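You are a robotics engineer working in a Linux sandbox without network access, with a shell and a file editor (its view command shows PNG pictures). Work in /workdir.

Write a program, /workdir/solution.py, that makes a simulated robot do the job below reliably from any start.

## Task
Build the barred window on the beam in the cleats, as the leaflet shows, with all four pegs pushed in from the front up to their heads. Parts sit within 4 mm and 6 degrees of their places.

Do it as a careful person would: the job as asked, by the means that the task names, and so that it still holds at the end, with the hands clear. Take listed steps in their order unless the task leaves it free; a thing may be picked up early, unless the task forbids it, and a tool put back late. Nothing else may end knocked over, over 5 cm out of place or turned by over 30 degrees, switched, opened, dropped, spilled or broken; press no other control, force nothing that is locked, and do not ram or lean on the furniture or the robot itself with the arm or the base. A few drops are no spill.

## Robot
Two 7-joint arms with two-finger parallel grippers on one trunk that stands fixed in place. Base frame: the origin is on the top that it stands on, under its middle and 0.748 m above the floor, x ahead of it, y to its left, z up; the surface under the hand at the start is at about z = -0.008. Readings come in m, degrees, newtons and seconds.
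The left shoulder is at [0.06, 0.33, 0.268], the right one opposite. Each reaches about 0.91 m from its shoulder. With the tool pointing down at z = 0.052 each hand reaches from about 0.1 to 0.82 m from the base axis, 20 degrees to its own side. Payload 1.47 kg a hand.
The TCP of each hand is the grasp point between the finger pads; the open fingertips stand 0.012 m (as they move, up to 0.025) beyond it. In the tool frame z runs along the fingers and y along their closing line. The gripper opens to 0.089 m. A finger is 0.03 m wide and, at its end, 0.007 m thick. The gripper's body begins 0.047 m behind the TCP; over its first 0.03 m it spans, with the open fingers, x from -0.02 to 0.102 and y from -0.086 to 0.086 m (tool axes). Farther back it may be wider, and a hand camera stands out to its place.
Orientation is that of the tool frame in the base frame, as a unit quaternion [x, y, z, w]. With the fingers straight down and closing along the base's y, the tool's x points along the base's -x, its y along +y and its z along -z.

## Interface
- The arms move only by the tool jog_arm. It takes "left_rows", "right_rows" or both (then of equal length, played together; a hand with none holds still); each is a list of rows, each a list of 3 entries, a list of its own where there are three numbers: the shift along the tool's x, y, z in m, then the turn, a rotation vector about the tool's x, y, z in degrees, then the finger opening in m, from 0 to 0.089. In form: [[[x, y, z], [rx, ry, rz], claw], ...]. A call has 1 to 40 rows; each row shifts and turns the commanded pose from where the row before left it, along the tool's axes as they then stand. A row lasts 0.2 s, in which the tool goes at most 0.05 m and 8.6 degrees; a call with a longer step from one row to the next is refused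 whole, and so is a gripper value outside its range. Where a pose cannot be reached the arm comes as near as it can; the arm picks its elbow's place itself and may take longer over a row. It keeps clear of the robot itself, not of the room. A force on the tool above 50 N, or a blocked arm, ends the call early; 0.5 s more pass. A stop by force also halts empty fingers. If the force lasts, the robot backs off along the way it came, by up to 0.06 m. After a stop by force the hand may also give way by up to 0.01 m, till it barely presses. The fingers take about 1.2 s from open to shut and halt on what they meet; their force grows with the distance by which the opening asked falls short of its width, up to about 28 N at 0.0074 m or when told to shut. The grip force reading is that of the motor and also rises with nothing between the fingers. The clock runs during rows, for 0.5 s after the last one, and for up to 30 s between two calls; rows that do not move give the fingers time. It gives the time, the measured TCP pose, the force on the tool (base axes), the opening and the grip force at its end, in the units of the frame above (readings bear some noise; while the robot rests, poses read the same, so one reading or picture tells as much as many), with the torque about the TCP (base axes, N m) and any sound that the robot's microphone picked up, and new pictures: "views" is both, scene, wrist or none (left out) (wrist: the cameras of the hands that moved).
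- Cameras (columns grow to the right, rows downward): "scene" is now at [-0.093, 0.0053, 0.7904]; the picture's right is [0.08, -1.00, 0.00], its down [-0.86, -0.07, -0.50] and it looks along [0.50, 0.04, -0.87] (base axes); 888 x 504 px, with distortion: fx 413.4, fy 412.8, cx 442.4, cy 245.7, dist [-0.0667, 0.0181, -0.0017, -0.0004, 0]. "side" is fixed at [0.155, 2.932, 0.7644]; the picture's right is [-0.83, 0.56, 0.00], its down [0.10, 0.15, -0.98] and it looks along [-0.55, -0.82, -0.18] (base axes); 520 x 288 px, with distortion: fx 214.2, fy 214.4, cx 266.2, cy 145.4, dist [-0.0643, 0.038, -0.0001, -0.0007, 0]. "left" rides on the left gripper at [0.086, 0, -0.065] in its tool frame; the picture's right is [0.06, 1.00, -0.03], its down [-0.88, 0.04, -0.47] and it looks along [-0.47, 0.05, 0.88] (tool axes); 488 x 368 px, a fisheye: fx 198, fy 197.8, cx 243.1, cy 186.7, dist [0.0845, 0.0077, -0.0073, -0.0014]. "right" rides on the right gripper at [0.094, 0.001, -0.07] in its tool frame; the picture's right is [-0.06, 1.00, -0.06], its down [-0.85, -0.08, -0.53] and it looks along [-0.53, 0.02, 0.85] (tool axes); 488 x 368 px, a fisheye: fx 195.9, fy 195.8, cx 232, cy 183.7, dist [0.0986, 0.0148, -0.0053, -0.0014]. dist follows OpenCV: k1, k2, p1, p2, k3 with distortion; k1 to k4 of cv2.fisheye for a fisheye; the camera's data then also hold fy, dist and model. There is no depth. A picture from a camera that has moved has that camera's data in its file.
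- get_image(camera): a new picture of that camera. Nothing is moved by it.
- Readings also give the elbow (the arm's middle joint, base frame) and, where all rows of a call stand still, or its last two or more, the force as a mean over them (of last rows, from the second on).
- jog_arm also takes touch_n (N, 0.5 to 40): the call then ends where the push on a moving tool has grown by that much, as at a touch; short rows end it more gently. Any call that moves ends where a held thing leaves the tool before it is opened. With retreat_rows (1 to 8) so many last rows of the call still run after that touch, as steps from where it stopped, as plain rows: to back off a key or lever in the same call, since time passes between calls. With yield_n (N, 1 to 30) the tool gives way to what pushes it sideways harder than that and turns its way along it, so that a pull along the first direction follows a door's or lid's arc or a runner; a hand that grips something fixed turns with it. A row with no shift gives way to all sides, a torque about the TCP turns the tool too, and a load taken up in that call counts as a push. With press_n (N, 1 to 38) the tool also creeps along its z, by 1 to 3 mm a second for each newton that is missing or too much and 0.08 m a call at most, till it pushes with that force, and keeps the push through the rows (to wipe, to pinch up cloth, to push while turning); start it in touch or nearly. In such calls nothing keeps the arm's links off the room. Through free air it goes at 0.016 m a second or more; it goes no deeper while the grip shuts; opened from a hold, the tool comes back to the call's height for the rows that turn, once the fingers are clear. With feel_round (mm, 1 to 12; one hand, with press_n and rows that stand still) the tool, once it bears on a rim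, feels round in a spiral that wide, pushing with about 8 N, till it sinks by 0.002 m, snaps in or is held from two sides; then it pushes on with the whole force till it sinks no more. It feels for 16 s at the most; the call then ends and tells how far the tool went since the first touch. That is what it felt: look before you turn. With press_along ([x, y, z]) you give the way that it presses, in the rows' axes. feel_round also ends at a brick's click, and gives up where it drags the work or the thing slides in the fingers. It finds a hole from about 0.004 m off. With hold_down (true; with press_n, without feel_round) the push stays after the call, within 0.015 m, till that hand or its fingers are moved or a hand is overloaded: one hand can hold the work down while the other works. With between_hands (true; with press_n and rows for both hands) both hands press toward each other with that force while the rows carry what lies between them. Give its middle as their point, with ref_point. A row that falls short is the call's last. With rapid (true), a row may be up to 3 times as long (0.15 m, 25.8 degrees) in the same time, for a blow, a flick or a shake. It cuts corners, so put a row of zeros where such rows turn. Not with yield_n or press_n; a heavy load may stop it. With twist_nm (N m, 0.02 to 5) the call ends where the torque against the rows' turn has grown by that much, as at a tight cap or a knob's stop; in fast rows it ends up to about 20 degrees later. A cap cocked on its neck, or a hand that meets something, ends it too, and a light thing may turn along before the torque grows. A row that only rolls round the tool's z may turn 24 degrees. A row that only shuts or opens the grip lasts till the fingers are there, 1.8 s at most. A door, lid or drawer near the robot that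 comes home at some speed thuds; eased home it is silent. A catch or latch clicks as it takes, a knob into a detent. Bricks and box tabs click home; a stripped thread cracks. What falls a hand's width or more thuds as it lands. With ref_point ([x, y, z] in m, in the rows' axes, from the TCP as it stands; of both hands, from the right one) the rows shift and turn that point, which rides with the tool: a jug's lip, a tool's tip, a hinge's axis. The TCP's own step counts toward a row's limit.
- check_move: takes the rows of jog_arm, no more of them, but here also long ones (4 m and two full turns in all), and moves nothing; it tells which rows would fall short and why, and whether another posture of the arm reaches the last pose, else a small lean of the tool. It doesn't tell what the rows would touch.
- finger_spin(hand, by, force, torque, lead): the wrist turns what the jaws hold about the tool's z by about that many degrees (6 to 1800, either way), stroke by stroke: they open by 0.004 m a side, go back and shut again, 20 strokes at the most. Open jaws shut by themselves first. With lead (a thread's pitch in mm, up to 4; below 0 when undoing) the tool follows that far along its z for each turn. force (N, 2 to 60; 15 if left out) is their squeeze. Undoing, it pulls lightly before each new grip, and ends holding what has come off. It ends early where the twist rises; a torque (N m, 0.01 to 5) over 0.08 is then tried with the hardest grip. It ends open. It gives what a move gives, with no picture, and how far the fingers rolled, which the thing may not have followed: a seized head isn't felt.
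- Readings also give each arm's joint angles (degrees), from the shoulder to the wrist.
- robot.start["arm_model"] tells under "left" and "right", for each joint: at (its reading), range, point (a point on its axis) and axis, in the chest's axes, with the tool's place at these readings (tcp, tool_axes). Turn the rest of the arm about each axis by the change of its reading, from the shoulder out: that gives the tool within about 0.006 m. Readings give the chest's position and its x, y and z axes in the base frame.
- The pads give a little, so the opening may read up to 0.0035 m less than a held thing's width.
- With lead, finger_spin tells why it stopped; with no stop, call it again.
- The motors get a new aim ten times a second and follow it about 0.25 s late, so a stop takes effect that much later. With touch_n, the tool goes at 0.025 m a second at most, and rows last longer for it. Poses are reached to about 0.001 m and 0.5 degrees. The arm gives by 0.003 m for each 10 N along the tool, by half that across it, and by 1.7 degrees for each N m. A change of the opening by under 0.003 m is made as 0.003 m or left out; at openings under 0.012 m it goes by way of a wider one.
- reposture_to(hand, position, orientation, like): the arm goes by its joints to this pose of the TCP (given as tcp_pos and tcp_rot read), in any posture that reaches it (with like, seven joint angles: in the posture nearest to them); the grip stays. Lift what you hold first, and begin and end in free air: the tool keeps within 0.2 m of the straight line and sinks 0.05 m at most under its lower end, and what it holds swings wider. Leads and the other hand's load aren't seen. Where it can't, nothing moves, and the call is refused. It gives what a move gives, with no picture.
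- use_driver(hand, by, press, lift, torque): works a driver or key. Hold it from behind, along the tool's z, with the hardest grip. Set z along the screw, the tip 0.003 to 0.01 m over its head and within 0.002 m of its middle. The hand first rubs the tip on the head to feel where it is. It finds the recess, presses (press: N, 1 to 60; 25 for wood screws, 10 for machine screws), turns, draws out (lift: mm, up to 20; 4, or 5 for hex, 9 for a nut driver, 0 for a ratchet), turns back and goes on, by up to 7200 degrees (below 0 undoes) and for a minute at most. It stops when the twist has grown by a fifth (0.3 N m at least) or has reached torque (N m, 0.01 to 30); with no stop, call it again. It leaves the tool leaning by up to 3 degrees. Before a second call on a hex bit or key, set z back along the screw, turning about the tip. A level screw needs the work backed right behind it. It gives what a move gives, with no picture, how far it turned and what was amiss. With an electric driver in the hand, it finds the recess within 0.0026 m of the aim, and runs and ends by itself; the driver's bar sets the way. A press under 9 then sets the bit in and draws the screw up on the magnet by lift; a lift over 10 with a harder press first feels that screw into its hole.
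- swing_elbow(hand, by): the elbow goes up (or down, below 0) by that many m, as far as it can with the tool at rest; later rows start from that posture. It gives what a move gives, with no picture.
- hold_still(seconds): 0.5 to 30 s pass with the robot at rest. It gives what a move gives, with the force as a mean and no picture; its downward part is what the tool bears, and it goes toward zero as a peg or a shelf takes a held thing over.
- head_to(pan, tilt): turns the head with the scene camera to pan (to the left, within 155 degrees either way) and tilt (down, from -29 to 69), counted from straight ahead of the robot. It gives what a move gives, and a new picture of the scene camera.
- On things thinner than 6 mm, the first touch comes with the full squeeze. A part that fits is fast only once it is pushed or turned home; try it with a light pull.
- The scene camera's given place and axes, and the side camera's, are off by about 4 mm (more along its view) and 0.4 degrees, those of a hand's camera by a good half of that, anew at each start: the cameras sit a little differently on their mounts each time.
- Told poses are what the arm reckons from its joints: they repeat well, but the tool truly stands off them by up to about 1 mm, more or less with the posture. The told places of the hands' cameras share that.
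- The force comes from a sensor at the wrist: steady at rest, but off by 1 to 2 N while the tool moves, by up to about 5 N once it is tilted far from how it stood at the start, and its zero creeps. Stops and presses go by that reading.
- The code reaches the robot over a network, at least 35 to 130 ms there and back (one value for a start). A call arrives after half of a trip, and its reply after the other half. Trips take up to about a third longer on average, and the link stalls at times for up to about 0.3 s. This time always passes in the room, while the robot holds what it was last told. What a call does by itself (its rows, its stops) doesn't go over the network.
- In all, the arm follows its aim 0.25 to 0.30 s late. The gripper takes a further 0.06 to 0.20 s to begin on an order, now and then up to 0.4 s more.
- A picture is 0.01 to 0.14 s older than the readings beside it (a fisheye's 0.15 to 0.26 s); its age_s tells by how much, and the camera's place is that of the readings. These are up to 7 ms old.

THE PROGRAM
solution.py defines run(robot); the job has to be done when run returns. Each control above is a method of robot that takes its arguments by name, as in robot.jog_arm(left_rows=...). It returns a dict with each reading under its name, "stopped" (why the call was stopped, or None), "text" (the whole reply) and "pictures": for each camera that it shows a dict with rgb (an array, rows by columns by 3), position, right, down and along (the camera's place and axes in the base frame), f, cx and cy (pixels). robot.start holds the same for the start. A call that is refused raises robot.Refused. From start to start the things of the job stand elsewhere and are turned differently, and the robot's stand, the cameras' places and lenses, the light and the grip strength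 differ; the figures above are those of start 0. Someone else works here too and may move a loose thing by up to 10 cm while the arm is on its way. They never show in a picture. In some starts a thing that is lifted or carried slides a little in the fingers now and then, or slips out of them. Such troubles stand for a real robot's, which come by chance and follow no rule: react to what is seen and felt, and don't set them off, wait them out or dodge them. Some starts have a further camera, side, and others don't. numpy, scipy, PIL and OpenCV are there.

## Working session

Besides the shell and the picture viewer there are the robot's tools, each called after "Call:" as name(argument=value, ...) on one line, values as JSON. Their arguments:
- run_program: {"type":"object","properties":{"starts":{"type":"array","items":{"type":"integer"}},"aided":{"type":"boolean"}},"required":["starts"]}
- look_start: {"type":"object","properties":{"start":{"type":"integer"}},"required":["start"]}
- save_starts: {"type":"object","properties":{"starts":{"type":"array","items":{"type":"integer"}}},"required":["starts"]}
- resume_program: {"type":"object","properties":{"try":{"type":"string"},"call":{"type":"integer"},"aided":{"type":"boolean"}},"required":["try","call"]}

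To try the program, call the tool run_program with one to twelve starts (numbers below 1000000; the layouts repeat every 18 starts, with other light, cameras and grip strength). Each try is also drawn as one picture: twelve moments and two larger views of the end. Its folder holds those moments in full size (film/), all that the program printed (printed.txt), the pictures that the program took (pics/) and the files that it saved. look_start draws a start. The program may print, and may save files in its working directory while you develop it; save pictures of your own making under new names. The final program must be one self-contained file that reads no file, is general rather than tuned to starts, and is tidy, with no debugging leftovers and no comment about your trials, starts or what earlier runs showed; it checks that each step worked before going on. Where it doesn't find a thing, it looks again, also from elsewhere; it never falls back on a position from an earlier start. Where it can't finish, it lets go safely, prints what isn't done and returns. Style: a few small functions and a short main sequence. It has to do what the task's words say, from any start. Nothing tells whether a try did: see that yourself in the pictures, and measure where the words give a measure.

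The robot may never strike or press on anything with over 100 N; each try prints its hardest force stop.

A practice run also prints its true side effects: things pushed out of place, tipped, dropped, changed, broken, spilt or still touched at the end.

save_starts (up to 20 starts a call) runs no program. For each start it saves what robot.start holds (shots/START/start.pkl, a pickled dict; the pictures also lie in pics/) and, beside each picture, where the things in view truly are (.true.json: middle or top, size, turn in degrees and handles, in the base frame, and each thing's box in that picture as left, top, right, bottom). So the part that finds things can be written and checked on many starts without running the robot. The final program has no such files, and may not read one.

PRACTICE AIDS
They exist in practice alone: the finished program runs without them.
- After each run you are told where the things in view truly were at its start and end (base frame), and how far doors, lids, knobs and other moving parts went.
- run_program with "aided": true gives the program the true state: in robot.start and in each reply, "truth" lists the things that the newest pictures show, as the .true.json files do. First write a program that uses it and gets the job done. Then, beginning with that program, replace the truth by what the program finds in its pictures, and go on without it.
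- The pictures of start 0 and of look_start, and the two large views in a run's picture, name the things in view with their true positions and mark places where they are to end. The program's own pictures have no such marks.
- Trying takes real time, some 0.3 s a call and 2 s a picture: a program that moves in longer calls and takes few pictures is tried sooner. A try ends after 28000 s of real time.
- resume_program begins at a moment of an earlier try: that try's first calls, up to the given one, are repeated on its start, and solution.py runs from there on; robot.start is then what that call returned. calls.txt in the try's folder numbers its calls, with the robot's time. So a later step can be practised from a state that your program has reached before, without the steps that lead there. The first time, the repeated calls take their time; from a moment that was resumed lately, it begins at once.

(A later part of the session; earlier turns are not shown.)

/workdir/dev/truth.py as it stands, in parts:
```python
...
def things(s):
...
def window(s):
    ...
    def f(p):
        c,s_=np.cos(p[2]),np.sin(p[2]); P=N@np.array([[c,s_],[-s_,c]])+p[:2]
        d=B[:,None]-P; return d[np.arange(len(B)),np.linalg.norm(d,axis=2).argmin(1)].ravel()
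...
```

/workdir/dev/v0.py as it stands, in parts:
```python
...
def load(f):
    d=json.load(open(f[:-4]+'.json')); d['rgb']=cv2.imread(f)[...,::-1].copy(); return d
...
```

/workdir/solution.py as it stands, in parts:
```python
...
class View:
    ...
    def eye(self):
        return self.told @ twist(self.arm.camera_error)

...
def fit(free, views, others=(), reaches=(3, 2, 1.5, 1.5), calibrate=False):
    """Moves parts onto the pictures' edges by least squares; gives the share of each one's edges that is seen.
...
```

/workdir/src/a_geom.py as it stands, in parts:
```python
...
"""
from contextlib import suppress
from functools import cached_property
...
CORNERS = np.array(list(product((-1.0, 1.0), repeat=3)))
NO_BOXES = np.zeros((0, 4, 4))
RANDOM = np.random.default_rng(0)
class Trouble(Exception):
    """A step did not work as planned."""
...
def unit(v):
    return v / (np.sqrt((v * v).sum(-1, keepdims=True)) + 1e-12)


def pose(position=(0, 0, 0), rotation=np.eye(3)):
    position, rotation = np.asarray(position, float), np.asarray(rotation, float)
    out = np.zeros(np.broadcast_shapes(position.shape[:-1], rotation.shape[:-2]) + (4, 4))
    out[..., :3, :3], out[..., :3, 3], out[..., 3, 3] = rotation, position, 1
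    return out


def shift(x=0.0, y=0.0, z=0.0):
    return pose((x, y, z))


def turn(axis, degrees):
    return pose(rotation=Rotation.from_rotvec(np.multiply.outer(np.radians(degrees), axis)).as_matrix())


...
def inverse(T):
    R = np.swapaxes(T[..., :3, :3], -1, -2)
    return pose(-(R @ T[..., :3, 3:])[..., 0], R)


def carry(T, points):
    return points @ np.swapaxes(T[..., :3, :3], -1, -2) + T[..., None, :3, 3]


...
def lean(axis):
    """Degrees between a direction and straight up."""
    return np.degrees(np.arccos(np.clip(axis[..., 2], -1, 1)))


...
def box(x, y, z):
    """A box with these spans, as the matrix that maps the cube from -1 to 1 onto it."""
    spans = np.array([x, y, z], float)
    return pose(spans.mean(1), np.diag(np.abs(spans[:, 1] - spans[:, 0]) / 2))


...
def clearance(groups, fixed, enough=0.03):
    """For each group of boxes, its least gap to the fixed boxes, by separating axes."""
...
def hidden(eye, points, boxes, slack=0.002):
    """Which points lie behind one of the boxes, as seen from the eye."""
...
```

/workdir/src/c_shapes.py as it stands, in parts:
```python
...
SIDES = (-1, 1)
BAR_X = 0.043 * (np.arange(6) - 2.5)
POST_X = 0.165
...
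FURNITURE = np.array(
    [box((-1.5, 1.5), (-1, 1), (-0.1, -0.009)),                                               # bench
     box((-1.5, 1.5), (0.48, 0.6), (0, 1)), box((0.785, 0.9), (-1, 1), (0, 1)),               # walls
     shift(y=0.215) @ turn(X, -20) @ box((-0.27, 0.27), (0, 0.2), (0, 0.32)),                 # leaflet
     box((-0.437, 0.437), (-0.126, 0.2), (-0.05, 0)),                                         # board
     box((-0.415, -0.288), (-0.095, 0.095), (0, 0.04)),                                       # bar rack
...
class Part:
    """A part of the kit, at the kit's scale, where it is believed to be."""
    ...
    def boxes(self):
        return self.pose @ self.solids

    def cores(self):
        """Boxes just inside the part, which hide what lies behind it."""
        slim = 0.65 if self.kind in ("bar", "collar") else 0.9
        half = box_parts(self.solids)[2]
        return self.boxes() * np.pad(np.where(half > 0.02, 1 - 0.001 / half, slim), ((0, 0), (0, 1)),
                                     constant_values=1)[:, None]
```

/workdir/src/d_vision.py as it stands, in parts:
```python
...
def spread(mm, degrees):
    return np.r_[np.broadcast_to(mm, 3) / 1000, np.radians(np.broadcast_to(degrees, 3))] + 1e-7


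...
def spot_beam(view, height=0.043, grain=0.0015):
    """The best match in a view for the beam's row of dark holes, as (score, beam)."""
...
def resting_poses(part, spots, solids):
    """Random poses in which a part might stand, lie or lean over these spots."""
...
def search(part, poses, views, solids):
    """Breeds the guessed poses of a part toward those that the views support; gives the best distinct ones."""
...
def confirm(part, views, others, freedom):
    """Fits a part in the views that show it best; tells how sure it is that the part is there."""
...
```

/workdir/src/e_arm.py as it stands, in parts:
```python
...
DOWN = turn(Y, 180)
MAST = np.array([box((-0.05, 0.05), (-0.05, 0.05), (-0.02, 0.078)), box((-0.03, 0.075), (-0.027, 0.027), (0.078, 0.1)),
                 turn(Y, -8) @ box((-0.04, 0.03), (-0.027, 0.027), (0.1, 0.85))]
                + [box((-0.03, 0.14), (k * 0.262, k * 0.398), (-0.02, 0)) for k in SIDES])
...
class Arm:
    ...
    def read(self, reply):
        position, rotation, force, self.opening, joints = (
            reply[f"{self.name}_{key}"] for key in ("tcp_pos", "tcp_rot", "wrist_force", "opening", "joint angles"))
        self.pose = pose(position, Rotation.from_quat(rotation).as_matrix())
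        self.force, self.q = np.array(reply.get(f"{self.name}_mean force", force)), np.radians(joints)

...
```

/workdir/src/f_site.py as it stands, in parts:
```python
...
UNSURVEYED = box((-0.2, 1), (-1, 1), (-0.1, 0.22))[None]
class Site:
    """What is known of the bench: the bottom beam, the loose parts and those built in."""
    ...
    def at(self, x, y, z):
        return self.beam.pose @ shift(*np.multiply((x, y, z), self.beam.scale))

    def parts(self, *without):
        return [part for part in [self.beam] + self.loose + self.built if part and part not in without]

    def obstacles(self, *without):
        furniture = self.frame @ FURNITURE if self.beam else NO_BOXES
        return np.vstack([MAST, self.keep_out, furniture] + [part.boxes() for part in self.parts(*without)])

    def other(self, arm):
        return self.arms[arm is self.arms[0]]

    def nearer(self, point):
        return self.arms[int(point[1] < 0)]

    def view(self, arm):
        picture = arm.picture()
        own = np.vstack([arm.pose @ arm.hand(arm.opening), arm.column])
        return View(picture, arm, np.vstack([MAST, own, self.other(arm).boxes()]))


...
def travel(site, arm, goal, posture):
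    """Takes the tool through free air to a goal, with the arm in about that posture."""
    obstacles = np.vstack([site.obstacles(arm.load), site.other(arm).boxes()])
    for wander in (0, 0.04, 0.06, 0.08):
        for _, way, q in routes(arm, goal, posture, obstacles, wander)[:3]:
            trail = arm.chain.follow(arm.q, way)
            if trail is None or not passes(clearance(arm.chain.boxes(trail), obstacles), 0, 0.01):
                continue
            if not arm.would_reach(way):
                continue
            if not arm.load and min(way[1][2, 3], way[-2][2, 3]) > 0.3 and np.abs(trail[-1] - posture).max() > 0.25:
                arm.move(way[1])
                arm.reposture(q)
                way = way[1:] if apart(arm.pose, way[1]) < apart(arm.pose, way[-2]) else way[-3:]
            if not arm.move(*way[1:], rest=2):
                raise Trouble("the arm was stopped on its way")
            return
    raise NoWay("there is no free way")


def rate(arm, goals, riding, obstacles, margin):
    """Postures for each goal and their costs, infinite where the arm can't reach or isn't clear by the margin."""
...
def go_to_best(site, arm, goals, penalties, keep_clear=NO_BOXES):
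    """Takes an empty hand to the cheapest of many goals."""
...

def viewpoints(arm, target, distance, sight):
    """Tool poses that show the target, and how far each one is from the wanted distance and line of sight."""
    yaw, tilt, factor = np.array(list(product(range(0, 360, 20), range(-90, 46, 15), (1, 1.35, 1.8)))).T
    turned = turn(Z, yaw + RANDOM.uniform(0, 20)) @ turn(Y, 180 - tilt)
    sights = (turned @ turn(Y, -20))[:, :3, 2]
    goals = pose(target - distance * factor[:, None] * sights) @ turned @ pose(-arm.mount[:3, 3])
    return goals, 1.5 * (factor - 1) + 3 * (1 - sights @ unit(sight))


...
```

```bash
cd /workdir && python - <<'EOF'
s=open('src/f_site.py').read()
a=s.index('def viewpoints(')
s=s[:a]+'''def aim_camera(site, arm, target, distance, sight, keep_clear=NO_BOXES):
    """Takes a hand camera to where it sees a point, about along a line of sight in the window's axes."""
    yaw, tilt, factor = np.array(list(product(range(0, 360, 20), range(-90, 46, 15), (1, 1.3, 1.7, 2.3)))).T
    turned, gaze = turn(Z, yaw + RANDOM.uniform(0, 20)) @ turn(Y, 180 - tilt), turn(Y, -20)[:3, 2]
    eyes = target - distance * factor[:, None] * (turned[:, :3, :3] @ gaze)
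    goals = np.vstack([arm.aim[None], pose(eyes) @ turned @ pose(-arm.mount[:3, 3])])
    rays = target - (goals @ arm.mount)[:, :3, 3]
    sight = unit(site.beam.pose[:3, :3] @ sight if site.beam else np.array(sight))
    screens = np.vstack([MAST, arm.column, site.other(arm).column] + [part.cores() for part in site.parts()])
    penalties = (1.5 * np.abs(np.linalg.norm(rays, axis=1) / distance - 1) + 3 * (1 - unit(rays) @ sight)
                 + 8 * (1 - (unit(rays) * (goals[:, :3, :3] @ gaze)).sum(1)) + 2 * hidden(target, target - rays, screens))
    penalties[0] -= 0.3
    go_to_best(site, arm, goals, penalties, keep_clear)


def look_at(site, arm, target, distance, sight):
    """A list with a view of a point, or an empty one if the arm can't get there."""
    with suppress(NoWay):
        aim_camera(site, arm, target, distance, sight)
        return [site.view(arm)]
    return []


def stand_aside(site, arm, keep_clear=NO_BOXES):
    side = np.sign(arm.chain.shoulder[1])
    bearing, reach, yaw = np.array(list(product(range(0, 121, 20), (0.3, 0.42), range(0, 360, 60)))).T
    goals = pose(arm.chain.shoulder) @ turn(Z, side * bearing) @ pose(np.outer(reach, X) + 0.1 * Z) @ turn(Z, yaw) @ DOWN
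    away = np.linalg.norm((goals[:, :3, 3] - site.beam.centre)[:, :2], axis=1)
    go_to_best(site, arm, goals, 6 * np.maximum(0, 0.5 - away), keep_clear)
'''
s=s.replace('''    obstacles = np.vstack([site.obstacles(arm.load), site.other(arm).boxes()])
    for wander''','''    if np.allclose(goal, arm.aim):
        return
    obstacles = np.vstack([site.obstacles(arm.load), site.other(arm).boxes()])
    for wander''')
s=s.replace('''    def parts(self, *without):''','''    def point(self, x, y, z=0.0):
        return self.at(x, y, z)[:3, 3]

    def parts(self, *without):''')
open('src/f_site.py','w').write(s)
EOF
cat > src/g_survey.py <<'EOF'


# ---------------------------------------------------------------- finding the parts

KIT = {  # how many there are, and the part of the bench where they are looked for first
    "top beam": (1, (-0.03, 0.03), (0.07, 0.12)), "post": (2, (0.2, 0.65), (-0.2, 0.3)),
    "strap": (2, (-0.22, 0.22), (0.13, 0.2)), "bar": (6, (-0.45, -0.25), (-0.12, 0.12)),
    "collar": (4, (0, 0.55), (-0.33, 0.08)), "peg": (4, (-0.16, 0.16), (-0.13, -0.04))}
RACK = [(x, y, 0.1) for x, y in product((-0.316, -0.386), (-0.065, 0, 0.065))]
OVERVIEW = [((0.42, 0.1), (0.1, 0.3, -1)), ((-0.3, 0.03), (-0.4, 0.2, -1)), ((0.05, 0.08), (0.4, 0.2, -1)),
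            ((0.12, -0.2), (0.2, -0.5, -1)), ((-0.3, 0), (0.5, -0.1, -1)), ((0.45, -0.15), (-0.2, -0.4, -1)),
            ((0.22, -0.17), (-0.1, -0.4, -1)), ((0.35, 0.05), (0.6, 0, -1)), ((0.3, 0.08), (-0.6, 0, -1))]
SURE, LIKELY = 0.55, 0.38


def level(part, mm, degrees):
    """A part's freedom to move along and about the base frame's axes."""
    return pose(part.centre), spread(mm, degrees)


def find_beam(site):
    views = [site.view(arm) for arm in site.arms]
    for y in (0.15, -0.15, 0.35, -0.35, 0, None):
        score, beam = max((spot_beam(view) for view in views), key=lambda found: found[0])
        if score > 0.45 and fit([(beam, *level(beam, 8, (0, 0, 2)))], views, (), (5, 4, 3, 2, 1.5), True)[0] > 0.55:
            site.beam = beam
            return
        if y is not None:
            views += look_at(site, site.nearer((0, y)), np.array([0.33, y, 0]), 0.4, (0.2, 0, -1))
    raise Trouble("the bottom beam was not found")


def overview(site):
    return sum((look_at(site, site.arms[spot[0] > 0.15], site.point(*spot), 0.36, sight) for spot, sight in OVERVIEW), [])


def close_ups(site):
    """Views of the beam from four sides with each hand."""
    views = []
    for arm, side in zip(site.arms, SIDES):
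        stand_aside(site, site.other(arm))
        for x, sight in ((0.05, (0, 0.6, -1)), (0, (0.7, 0, -1)), (-0.05, (0, -0.6, -1)), (0, (-0.7, 0, -1))):
            views += look_at(site, arm, site.point(x * side, -0.03, 0.03), 0.17, sight)
    return views


def calibrate(site, views):
    fit([(site.beam, *level(site.beam, 8, (0, 0, 2)))], views, site.loose, (6, 4, 3, 2, 1.5, 1.5), calibrate=True)


def locate(site, kind, region, views):
    """Searches a region (a flat box) in the views for one more part of a kind; tells whether it was found."""
    part, solids, score, best = Part(kind, None, site.beam.scale), site.obstacles(seen_only=True), 0, None
    for _ in range(3):
        area = region
        for _ in range(2):
            spots = carry(area, RANDOM.uniform(-1, 1, (15000, 3)))
            found = [(confirm(guess, views, site.parts(), level(guess, 4, 5)), guess)
                     for guess in search(part, resting_poses(part, spots, solids), views, solids)]
            found = [item for item in found if clearance(item[1].cores()[None], solids)[0] > -0.003]
            if found:
                new_score, guess = max(found, key=lambda item: item[0])
                area = pose(guess.centre, 0.03 * np.eye(3))
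                if new_score > score:
                    score, best = new_score, guess
        if score > SURE:
            break
    log("locate", kind, round(score, 2), best and (inverse(site.beam.pose) @ best.pose)[:3, 2:].T.ravel())
    if score > LIKELY:
        site.loose.append(best)
    return score > LIKELY


def missing(site, kind):
    return KIT[kind][0] - sum(part.kind == kind for part in site.parts())


def locate_all(site, kinds, views):
    for kind in kinds:
        while missing(site, kind) and locate(site, kind, site.frame @ box(*KIT[kind][1:], (0, 0)), views):
            pass


def survey(site):
    """Finds the beam and the loose parts, and calibrates the hand cameras on the beam."""
    find_beam(site)
    views = overview(site)
    calibrate(site, views)
    for bar in [Part("bar", site.at(*hole), site.beam.scale) for hole in RACK]:
        if confirm(bar, views, site.parts(), level(bar, (3, 3, 1), 1.5)) > LIKELY:
            site.loose.append(bar)
    locate_all(site, ("top beam", "post"), views)
    site.keep_out = UNSURVEYED if missing(site, "post") or missing(site, "bar") else shift(z=-0.17) @ UNSURVEYED
    views += close_ups(site)
    calibrate(site, views)
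    for part in site.loose:
        part.scale = site.beam.scale
        log("again", part.kind, confirm(part, views, site.parts(part), level(part, 3, 2)))
    locate_all(site, KIT, views)
    site.keep_out = NO_BOXES


def look_for(site, kind, near):
    """Looks for a part that has moved or fallen: first round where it was, then all over the bench."""
    site.keep_out = shift(z=0 if kind == "post" else -0.16) @ UNSURVEYED
    try:
        spot, views = near * (1, 1, 0), []
        for sight in ((0, 0.5, -1), (0.6, -0.2, -1), (-0.6, -0.2, -1)):
            views += look_at(site, site.nearer(spot), spot, 0.25, sight)
        if not (locate(site, kind, pose(spot, 0.16 * np.eye(3)), views)
                or locate(site, kind, site.frame @ box((-0.7, 0.7), (-0.4, 0.35), (0, 0)), views + overview(site))):
            raise Trouble(f"no {kind} was found")
    finally:
        site.keep_out = NO_BOXES
EOF
python - <<'EOF'
s=open('/workdir/src/f_site.py').read()
s=s.replace('''    def obstacles(self, *without):
        furniture = self.frame @ FURNITURE if self.beam else NO_BOXES
        return np.vstack([MAST, self.keep_out, furniture] + [part.boxes() for part in self.parts(*without)])''','''    def obstacles(self, *without, seen_only=False):
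        return np.vstack([MAST, self.frame @ FURNITURE if self.beam else NO_BOXES,
                          NO_BOXES if seen_only else self.keep_out] + [part.boxes() for part in self.parts(*without)])''')
open('/workdir/src/f_site.py','w').write(s)
EOF
cat > src/h_plan.py <<'EOF'


# ---------------------------------------------------------------- choosing a grip

TILTS = range(-90, 91, 15)
GRIPS = {  # heights on the part; yaws, tilts and rolls of the tool; how far beyond the TCP that height is held
    "post": ((0.058, 0.03, 0), (0, 90), TILTS, (0,), (0.006,)),
    "bar": ((0.066, 0.04), (0,), TILTS, (0,), (0.005, 0.013, 0.02)),
    "collar": ((0.016, 0.006), (0,), range(-60, 61, 15), (0,), (0.018, 0.01)),
    "strap": ((0,), (0,), (0,), (0,), (0.019, 0.023)),
    "top beam": ((0,), (0,), (0,), (0, -12, 12), (0.012,)),
    "peg": ((0,), (90, -90), (0, -10, 10, -20, 20), (0,), (0.019, 0.021))}
SPINS = {"post": turn(Z, [0, 180]), "bar": turn(Z, np.arange(0, 360, 15)), "collar": turn(Z, np.arange(0, 360, 15)),
         "strap": turn(Z, [0, 180]), "top beam": turn(Z, [0, 180]), "peg": turn(Y, [0, 90, 180, 270])}

Grip = namedtuple("Grip", "penalty tool width")
Plan = namedtuple("Plan", "cost arm part width take give q_take q_give")
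Place = namedtuple("Place", "seat out entry release")


def grips(part):
    """The ways to hold a part, with the tool's pose in the part's frame, best first."""
    found = []
    for (i, height), (_, yaw), (_, tilt), (_, roll), (j, depth) in product(*map(enumerate, GRIPS[part.kind])):
        tool = shift(z=height * part.scale) @ turn(Z, yaw) @ turn(X, roll) @ turn(Y, 180 + tilt) @ shift(z=-depth)
        width = np.ptp(part.corners @ turn(Z, yaw)[:3, 1])
        found.append(Grip(0.25 * i + 0.25 * j + abs(tilt) / 150 + abs(roll) / 12, tool, width))
    return sorted(found, key=lambda grip: grip.penalty)


def stand_off(part):
    """How far the hand stays back from a part before and after it holds it."""
    return 0.09 if part.kind in ("post", "bar") else 0.06


def swept(boxes, by):
    return np.vstack([pose(share * by) @ boxes for share in (0, 0.33, 0.67, 1)])


def plan_move(site, part, place, doubt=0.0):
    """The cheapest arm and grip that take a part to a place, or None. With doubt, the choice varies."""
    obstacles, spins, best = site.obstacles(part), SPINS[part.kind], None
    turns = spins if part.kind in ("peg", "top beam") else np.vstack([spins, turn(X, 180) @ spins])
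    for grip, arm in product(grips(part), site.arms):
        if best and grip.penalty > best.cost:
            break
        hand, fixed = arm.hand(grip.width + 0.012), np.vstack([obstacles, site.other(arm).column])
        if clearance((grip.tool @ hand[:4])[None], part.solids)[0] < 0.003 or (place.entry and grip.tool[2, 1] ** 2 > 0.01):
            continue
        takes, gives = turns @ grip.tool, spins @ grip.tool
        q_take, take_costs = rate(arm, part.pose @ takes, swept(hand, -stand_off(part) * Z), fixed, 0.0005)
        if np.isinf(take_costs).all():
            continue
        goals = place.seat @ pose(place.release * place.out) @ gives
        riding = swept(arm.hand(grip.width + 0.008), 0.06 * place.out @ grip.tool[:3, :3])
        q_give, give_costs = rate(arm, goals, riding, fixed, 0.001)
        give_costs += 0.3 * (lean(-goals[:, None, :3, 2]) / 90) ** 2
        costs = (take_costs.reshape(-1, 1) + give_costs.ravel() + grip.penalty + RANDOM.uniform(0, doubt)
                 + RANDOM.uniform(0, doubt, (take_costs.size, 1))
                 + 0.08 * np.abs(q_take.reshape(-1, 1, 7) - q_give.reshape(-1, 7)).max(-1))
        i, j = np.unravel_index(costs.argmin(), costs.shape)
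        if costs[i, j] < (best.cost if best else np.inf):
            best = Plan(costs[i, j], arm, part, grip.width, takes[i // 2], gives[j // 2],
                        q_take.reshape(-1, 7)[i], q_give.reshape(-1, 7)[j])
    return best
EOF
sed -i 's/^from contextlib/from collections import namedtuple\nfrom contextlib/' src/a_geom.py
cat > tmp/tp.py <<'EOF'
exec(open('/workdir/dev/lib.py').read())
log=lambda *a:None
def fake_site(s):
    site=Site(types.SimpleNamespace(start=pickle.load(open(f'/workdir/shots/{s}/start.pkl','rb'))))
    W,sc,a=TR.window(s); site.beam=Part('beam',W,sc); site.keep_out=NO_BOXES
    for k,ts in TR.things(s).items():
        for t in ts:
            if 'bottom' in t['name']: continue
            kind={'beam':'top beam'}.get(k,k)
            if kind not in KIT: continue
            R=turn(Z,t['yaw'])
            if t['tilt']>30:
                h=t['foot_top_z'][1]-t['foot_top_z'][0]
                opts=[turn(Z,t['yaw'])@turn(X,t['tilt']),turn(Z,t['yaw'])@turn(Y,t['tilt'])]
                R=min(opts,key=lambda R:abs(np.ptp(carry(R,CORNERS*np.array(t['size'])/2)[:,2])-h))
            p=Part(kind,pose(t['centre'])@R,sc)
            if kind=='peg': p.pose=p.pose@shift(y=-0.024*sc)
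            site.loose.append(p)
    return site
if __name__=='__main__':
  for s in map(int,sys.argv[1:]):
    site=fake_site(s); sc=site.beam.scale; print('==',s)
    steps=[('post',x,0.115,.03,0) for x in (-POST_X,POST_X)]+[('bar',x,0.115,0.02,0) for x in BAR_X]
    for z in (0,0.05): steps+=[('collar',x,0.062+z,0.1,(0.211-0.062-z-0.016)*sc-0.06) for x in BAR_X[[0,5]]]+[('strap',0,0.087+z,0.1,(0.211-0.087-z)*sc-0.061)]
    steps+=[('top beam',0,0.21,0.03,0)]
    for kind,x,z,entry,rel in steps:
        t=time.time(); place=Place(site.at(x,0,z),Z,entry,rel); c=[p for p in site.loose if p.kind==kind]
        if kind=='bar': c=c[:1]
        plans=[plan_move(site,p,place) for p in c]
        ok=[p for p in plans if p]; b=min(ok,key=lambda p:p.cost) if ok else None
        if kind!='bar' or not b or b.cost>1.5: print('  ',kind,'%.1fs'%(time.time()-t),' '.join('--' if not p else '%s%.1f(%.0f,%.0f)'%(p.arm.name[0],p.cost,lean(-(p.part.pose@p.take)[:3,2]),lean(-p.give[:3,2])) for p in plans),end=';')
        p=b.part if b else c[0]; site.loose.remove(p); p.pose=place.seat; site.built.append(p)
    print()
EOF
export OMP_NUM_THREADS=1 OPENBLAS_NUM_THREADS=1; (python tmp/tp.py 0 1 2 3 4 5 6 7 8 > tmp/o1 2>&1 & python tmp/tp.py 9 10 11 12 13 14 15 16 17 > tmp/o2 2>&1; wait); cat tmp/o1 tmp/o2
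```

```text
== 0
   post 0.3s -- r0.1(0,0);   post 0.2s --;   collar 11.0s l0.9(0,0) l0.8(0,0) l2.3(60,60) l1.1(0,0);   collar 8.7s l0.8(0,0) l2.3(60,60) l1.0(0,0);   strap 0.2s l1.6(0,0) r1.5(0,0);   collar 6.3s l2.3(60,60) l1.1(0,0);   collar 3.2s l2.3(60,60);   strap 0.1s l1.6(0,0);   top beam 0.0s --;
== 1
   post 0.5s r2.6(0,90) --;   post 0.2s --;   collar 10.8s l2.2(15,15) l2.5(15,15) r1.2(0,0) l1.2(0,0);   collar 7.3s l2.3(15,15) l1.7(60,60) l1.1(15,15);   strap 0.0s -- --;   collar 5.0s l2.2(15,15) l2.5(15,15);   collar 2.5s l1.7(60,60);   strap 0.0s --;   top beam 0.0s r2.5(0,0);
== 2
   post 0.8s r2.0(11,75) --;   post 0.2s --;   collar 10.7s r2.3(60,60) r1.7(0,0) r1.0(0,0) r1.0(0,0);   collar 7.8s r2.9(60,60) r1.7(0,0) r1.0(0,0);   strap 0.1s -- r1.6(0,0);   collar 5.0s r2.3(60,60) r1.7(0,0);   collar 2.5s r2.9(60,60);   strap 0.0s --;   top beam 0.0s --;
== 3
   post 1.3s l1.2(30,60) r2.3(0,90);   post 0.4s r2.0(0,90);   collar 10.2s l0.8(0,0) r2.2(60,60) l1.0(0,0) r1.3(0,0);   collar 7.5s r2.1(60,60) l1.0(0,0) r1.2(15,15);   strap 0.1s -- r1.5(0,0);   collar 5.3s r2.2(60,60) r1.3(0,0);   collar 2.7s r2.1(60,60);   strap 0.0s --;   top beam 0.0s --;
== 4
   post 0.7s l0.1(0,0) r1.8(15,75);   post 0.4s r2.1(15,75);   collar 8.5s r2.6(60,60) r2.5(60,60) r0.9(0,0) r3.3(60,60);   collar 5.9s l2.0(60,60) l2.3(60,60) r3.2(60,60);   strap 0.1s r1.7(0,0) l1.7(0,0);   collar 3.9s r2.5(60,60) r3.3(60,60);   collar 1.5s r3.2(60,60);   strap 0.1s r1.7(0,0);   top beam 0.0s --;
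== 5
   post 1.1s r1.4(60,30) --;   post 0.2s --;   collar 9.3s r1.2(15,15) -- r1.0(0,0) r1.0(0,0);   collar 6.9s r1.2(15,15) -- r1.0(0,0);   strap 0.0s -- --;   collar 4.0s r1.2(15,15) --;   collar 1.7s --;   strap 0.0s --;   top beam 0.0s l2.6(0,0);
== 6
   post 0.4s l0.1(0,0) --;   post 0.2s --;   collar 12.8s r2.6(60,60) l1.4(15,15) l1.4(15,15) r0.9(0,0);   collar 10.1s r2.3(15,15) r1.6(15,15) r1.4(0,0);   strap 0.1s -- l1.7(0,0);   collar 6.3s r2.6(60,60) l1.4(15,15);   collar 2.6s r2.0(15,15);   strap 0.0s --;   top beam 0.0s r2.2(0,0);
== 7
   post 1.1s r2.7(15,75) r1.4(12,75);   post 0.3s --;   collar 8.0s r1.5(15,15) r3.3(60,60) r1.2(0,0) l3.0(60,60);   collar 5.1s r1.4(15,15) r4.1(60,60) r4.1(60,60);   strap 0.1s -- l1.4(0,0);   collar 3.1s r3.3(60,60) l3.0(60,60);   collar 1.3s r4.1(60,60);   strap 0.0s --;   top beam 0.0s --;
== 8
   post 0.5s l0.1(0,0) l1.2(68,15);   post 0.5s l0.5(22,45);   collar 9.0s l1.5(0,0) l0.8(0,0) l0.8(0,0) l1.0(0,0);   collar 6.8s r1.2(15,15) l0.8(0,0) l0.9(0,0);   strap 0.1s r1.7(0,0) l1.7(0,0);   collar 4.7s l1.5(0,0) l1.0(0,0);   collar 2.0s r1.2(15,15);   strap 0.0s l1.7(0,0);   top beam 0.0s --;
== 9
   post 0.5s r0.1(0,0) r0.1(0,0);   post 0.1s r0.1(0,0);   collar 10.0s r1.8(15,15) r1.0(0,0) r2.7(60,60) r1.0(0,0);   collar 7.5s r1.5(15,15) r0.9(0,0) r3.2(60,60);   strap 0.2s l1.4(0,0) r1.7(0,0);   collar 5.6s r1.8(15,15) r2.7(60,60);   collar 2.5s r3.2(60,60);   strap 0.0s r1.7(0,0);   top beam 0.0s l2.6(0,0);
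== 10
   post 0.8s r0.1(0,0) r1.8(17,75);   post 0.8s r1.9(2,90);   collar 8.7s l1.2(15,15) r2.6(60,60) r2.9(60,60) r2.7(60,60);   collar 6.0s r2.9(60,60) r2.9(60,60) r2.6(60,60);   strap 0.2s r1.6(0,0) l1.4(0,0);   collar 3.6s r2.6(60,60) r2.9(60,60);   collar 2.0s r2.6(60,60);   strap 0.1s r1.6(0,0);   top beam 0.0s --;
== 11
   post 0.8s r0.1(0,0) r1.6(30,60);   post 0.9s r1.5(45,45);   collar 8.4s r1.3(15,15) r2.7(60,60) r1.1(0,0) r1.1(0,0);   collar 6.5s r1.2(15,15) r3.1(60,60) r0.9(0,0);   strap 0.1s l1.6(0,0) --;   collar 4.4s r1.3(15,15) r2.7(60,60);   collar 2.0s r3.1(60,60);   strap 0.0s --;   top beam 0.0s --;
== 12
   post 0.7s r0.1(0,0) r1.6(45,45);   post 0.6s r1.5(45,45);   collar 10.3s r2.5(60,60) r1.1(15,15) l1.0(0,0) r1.0(0,0);   collar 7.2s r2.5(60,60) l1.3(0,0) l0.9(0,0);   strap 0.1s -- r1.7(0,0);   collar 4.8s r2.5(60,60) r1.2(15,15);   collar 1.7s r2.5(60,60);   strap 0.0s --;   top beam 0.0s --;
== 13
   post 0.3s r0.1(0,0) r0.1(0,0);   post 0.2s r0.1(0,0);   collar 9.4s l0.8(0,0) l0.8(0,0) l1.5(15,15) l1.0(0,0);   collar 6.9s l0.8(0,0) l1.7(15,15) l1.0(0,0);   strap 0.1s r1.7(0,0) l1.6(0,0);   collar 5.8s l1.5(15,15) l1.0(0,0);   collar 2.4s l1.7(15,15);   strap 0.1s r1.7(0,0);   top beam 0.0s --;
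== 14
   post 1.4s l0.7(26,45) l1.6(30,60);   post 0.8s r1.4(30,60);   collar 10.8s l0.9(0,0) r2.3(60,60) l1.1(0,0) l1.0(0,0);   collar 7.8s r2.3(60,60) l0.9(0,0) l0.9(0,0);   strap 0.1s l1.6(0,0) r1.7(0,0);   collar 5.2s r2.3(60,60) l1.1(0,0);   collar 2.4s r2.3(60,60);   strap 0.1s r1.7(0,0);   top beam 0.0s l1.6(0,0);
== 15
   post 0.5s r2.7(0,90) r0.1(0,0);   post 0.3s r2.3(0,90);   collar 7.6s l0.8(0,0) r2.7(60,60) l0.8(0,0) --;   collar 5.7s r2.7(60,60) l0.8(0,0) --;   strap 0.1s -- l1.4(0,0);   collar 3.9s r2.7(60,60) --;   collar 1.1s --;   strap 0.0s --;   top beam 0.0s --;
== 16
   post 0.3s r0.1(0,0) r0.1(0,0);   post 0.1s r0.1(0,0);   collar 8.5s r2.9(60,60) r0.8(0,0) r0.8(0,0) r1.0(0,0);   collar 8.1s r2.5(60,60) r0.8(0,0) r0.9(0,0);   strap 0.2s -- r1.5(0,0);   collar 7.4s r2.9(60,60) r1.0(0,0);   collar 1.9s r2.5(60,60);   strap 0.0s --;   top beam 0.0s --;
== 17
   post 1.0s -- r1.5(15,75);   post 0.6s l2.0(0,90);   collar 9.9s l3.2(60,60) l1.1(0,0) l0.9(0,0) l1.0(0,0);   collar 7.1s l2.6(60,60) r0.7(0,0) l1.0(0,0);   strap 0.1s r1.6(0,0) --;   collar 4.2s l3.2(60,60) l1.0(0,0);   collar 1.5s l2.5(60,60);   strap 0.0s --;   top beam 0.0s --;
```

```bash
cd /workdir && ls && wc -l src/*.py dev/*.py && cat src/a_geom.py src/b_kin.py
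```

```text
__pycache__
dev
pics
runs
shots
solution.py
src
start0
tmp
  125 src/a_geom.py
   78 src/b_kin.py
  153 src/c_shapes.py
  245 src/d_vision.py
   93 src/e_arm.py
  144 src/f_site.py
  114 src/g_survey.py
   65 src/h_plan.py
   37 dev/arm0.py
   58 dev/base.py
   46 dev/hook.py
   29 dev/lib.py
   61 dev/meas.py
   16 dev/mont.py
   22 dev/survey_run.py
   30 dev/truth.py
   31 dev/v0.py
 1347 total
"""Builds the barred window: posts, bars, collars and straps, top beam, pegs.

Parts are found by matching edge models to the hand cameras' pictures. Poses are 4x4 matrices in the
base frame. The window's frame lies under the middle of the bottom beam: x to the right along it,
y to the back, z up.
"""
from collections import namedtuple
from contextlib import suppress
from functools import cached_property
from itertools import product

import cv2
import numpy as np
from scipy.spatial.transform import Rotation

X, Y, Z = np.eye(3)
CORNERS = np.array(list(product((-1.0, 1.0), repeat=3)))
NO_BOXES = np.zeros((0, 4, 4))
RANDOM = np.random.default_rng(0)


class Trouble(Exception):
    """A step did not work as planned."""


class NoWay(Trouble):
    """No free way or reachable pose was found."""


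# ---------------------------------------------------------------- poses and boxes

def unit(v):
    return v / (np.sqrt((v * v).sum(-1, keepdims=True)) + 1e-12)


def pose(position=(0, 0, 0), rotation=np.eye(3)):
    position, rotation = np.asarray(position, float), np.asarray(rotation, float)
    out = np.zeros(np.broadcast_shapes(position.shape[:-1], rotation.shape[:-2]) + (4, 4))
    out[..., :3, :3], out[..., :3, 3], out[..., 3, 3] = rotation, position, 1
    return out


def shift(x=0.0, y=0.0, z=0.0):
    return pose((x, y, z))


def turn(axis, degrees):
    return pose(rotation=Rotation.from_rotvec(np.multiply.outer(np.radians(degrees), axis)).as_matrix())


def twist(v):
    """The pose made of a shift v[:3] and a rotation vector v[3:]."""
    return pose(v[..., :3], Rotation.from_rotvec(v[..., 3:].reshape(-1, 3)).as_matrix().reshape(*v.shape[:-1], 3, 3))


def inverse(T):
    R = np.swapaxes(T[..., :3, :3], -1, -2)
    return pose(-(R @ T[..., :3, 3:])[..., 0], R)


def carry(T, points):
    return points @ np.swapaxes(T[..., :3, :3], -1, -2) + T[..., None, :3, 3]


def rotvec(R):
    return Rotation.from_matrix(R[..., :3, :3]).as_rotvec()


def apart(A, B):
    """Distance in m and angle in degrees between two poses."""
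    return np.linalg.norm(A[:3, 3] - B[:3, 3]), np.degrees(np.linalg.norm(rotvec(inverse(A) @ B)))


def lean(axis):
    """Degrees between a direction and straight up."""
    return np.degrees(np.arccos(np.clip(axis[..., 2], -1, 1)))


def densify(way, step=0.045, angle=8.0):
    """Evenly spaced poses along a way, without its first one."""
    out = []
    for A, B in zip(way, way[1:]):
        distance, degrees = apart(A, B)
        count = int(max(distance / step, degrees / angle)) + 1
        share = np.arange(1, count + 1)[:, None] / count
        out.append(pose(A[:3, 3] + share * (B[:3, 3] - A[:3, 3]),
                        A[:3, :3] @ Rotation.from_rotvec(share * rotvec(inverse(A) @ B)).as_matrix()))
    return np.concatenate(out)


def box(x, y, z):
    """A box with these spans, as the matrix that maps the cube from -1 to 1 onto it."""
    spans = np.array([x, y, z], float)
    return pose(spans.mean(1), np.diag(np.abs(spans[:, 1] - spans[:, 0]) / 2))


def box_parts(boxes):
    half = np.linalg.norm(boxes[..., :3, :3], axis=-2)
    return boxes[..., :3, 3], boxes[..., :3, :3] / half[..., None, :], half


def clearance(groups, fixed, enough=0.03):
    """For each group of boxes, its least gap to the fixed boxes, by separating axes."""
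    ca, Ra, ha = box_parts(groups.reshape(-1, 4, 4))
    cb, Rb, hb = box_parts(fixed)
    reach_a, reach_b = (np.abs(Ra) @ ha[..., None])[..., 0], (np.abs(Rb) @ hb[..., None])[..., 0]
    i, j = np.nonzero((np.abs(ca[:, None] - cb) - reach_a[:, None] - reach_b).max(-1) < enough)
    A, B = Ra[i].transpose(0, 2, 1), Rb[j].transpose(0, 2, 1)
    crossed = np.cross(A[:, :, None], B[:, None]).reshape(-1, 9, 3) + 1e-6 * Z
    axes = np.concatenate([A, B, unit(crossed)], 1)
    gaps = (np.abs(axes @ (cb[j] - ca[i])[..., None]) - np.abs(axes @ Ra[i]) @ ha[i][..., None]
            - np.abs(axes @ Rb[j]) @ hb[j][..., None]).max((1, 2), initial=-1)
    least = np.full(len(groups), enough)
    np.minimum.at(least, i // groups.shape[1], gaps)
    return least


def hidden(eye, points, boxes, slack=0.002):
    """Which points lie behind one of the boxes, as seen from the eye."""
    to_cube = np.linalg.inv(boxes)[:, :3].astype(np.float32)
    origin, ray = to_cube @ np.float32([*eye, 1])[:, None], to_cube[..., :3] @ np.float32(points - eye).T + 1e-9
    low, high = (-1 - origin) / ray, (1 - origin) / ray
    enter, leave = np.minimum(low, high).max(1), np.maximum(low, high).min(1)
    end = 1 - slack / np.linalg.norm(points - eye, axis=1)
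    return ((enter < leave) & (enter > 0) & (enter < end)).any(0)


# ---------------------------------------------------------------- arm kinematics

class Chain:
    """Kinematics of one arm, for many postures at once (angles in radians)."""

    def __init__(self, model, chest):
        self.rest = np.radians(model["at"])
        self.low, self.high = np.radians(model["range"]).T
        self.points = carry(chest, np.array(model["point"]))
        self.axes = unit(np.array(model["axis"])) @ chest[:3, :3].T
        self.tool = chest @ pose(model["tcp"], Rotation.from_matrix(np.transpose(model["tool_axes"])).as_matrix())
        self.shoulder = self.points[0]

    def forward(self, q):
        """The tool's poses, and a point on each joint's axis with that axis."""
        T, points, axes = np.tile(np.eye(4), (len(q), 1, 1)), [], []
        for point, axis, angle in zip(self.points, self.axes, (q - self.rest).T):
            points.append(T[:, :3, :3] @ point + T[:, :3, 3])
            axes.append(T[:, :3, :3] @ axis)
            R = Rotation.from_rotvec(angle[:, None] * axis).as_matrix()
            T = T @ pose(point - R @ point, R)
        return T @ self.tool, np.stack(points, 1), np.stack(axes, 1)

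    def boxes(self, q):
        """Boxes round the upper arm, the forearm and the wrist."""
        _, points, axes = self.forward(q)
        start, end, across = points[:, [1, 3, 5]], points[:, [3, 5, 6]], axes[:, [3, 3, 5]]
        start[:, 0] += 0.4 * (end - start)[:, 0]
        along, (wide, deep) = unit(end - start), np.array([[0.11, 0.08, 0.05], [0.065, 0.06, 0.04]])[..., None]
        return pose((start + end) / 2, np.stack(
            [wide * across, deep * np.cross(along, across), (end - start) / 2 + 0.8 * deep * along], -1))

    def strain(self, q):
        """How awkward postures are: joints near their ends, the elbow swung out or stretched."""
        room = np.minimum(q - self.low, self.high - q)
        return ((np.maximum(0, 1 - room / 0.4) ** 2).sum(-1) + 0.5 * q[..., 2] ** 2 + 0.05 * q[..., 4] ** 2
                + np.maximum(0, 1 - (q[..., 3] - 0.4) / 0.5) ** 2)

    def solve(self, q, goals, rounds, relax=0.0):
        """Damped least-squares steps toward the goals; gives the postures and how far they miss."""
        low, high = self.low + 0.06, self.high - 0.06
        for left in range(rounds, -1, -1):
            T, points, axes = self.forward(q)
            error = np.hstack([goals[..., :3, 3] - T[:, :3, 3], 0.25 * rotvec(goals @ inverse(T))])
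            if not left:
                return q, np.linalg.norm(error, axis=1)
            J = np.concatenate([np.cross(axes, T[:, None, :3, 3] - points), 0.25 * axes], 2).transpose(0, 2, 1)
            wish = np.zeros_like(q)
            if relax and left > 4:
                slope = (self.strain(q[:, None] + 1e-3 * np.eye(7)) - self.strain(q)[:, None]) / 1e-3
                wish = np.clip(-relax * slope, -0.2, 0.2)
            for _ in range(2):
                rest = error[..., None] - J @ wish[..., None]
                step = wish + (J.transpose(0, 2, 1) @ np.linalg.solve(
                    J @ J.transpose(0, 2, 1) + 1e-4 * np.eye(6), rest))[..., 0]
                J = J * ~(((q <= low) & (step < 0)) | ((q >= high) & (step > 0)))[:, None]
            q = np.clip(q + step / np.maximum(1, np.abs(step).max(1, keepdims=True) / 0.4), low, high)

    def postures(self, goals):
        """For each goal, easy postures with the wrist wound either way, and their strain (inf: no reach)."""
        away = goals[:, :3, 3] - 0.25 * goals[:, :3, 2] - self.shoulder
        seeds = np.tile(np.radians([0.0, -10, 0, 110, 0, 70, 0]), (len(goals), 2, 1))
        seeds[..., 0] = (np.arctan2(away[:, 1], away[:, 0]) * np.sign(self.axes[0, 2]))[:, None]
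        seeds[..., 6] = np.radians([-100, 100])
        q, miss = self.solve(seeds.reshape(-1, 7), np.repeat(goals, 2, 0), 26, relax=0.25)
        return q.reshape(-1, 2, 7), np.where(miss < 0.001, self.strain(q), np.inf).reshape(-1, 2)

    def follow(self, q, way):
        """The postures along a way from posture q, or None where the arm would fall short."""
        trail = [q[None]]
        for goal in densify(way, 0.05, 12):
            q, miss = self.solve(trail[-1], goal, 3)
            if miss[0] > 0.002:
                return None
            trail.append(q)
        return np.concatenate(trail)
```

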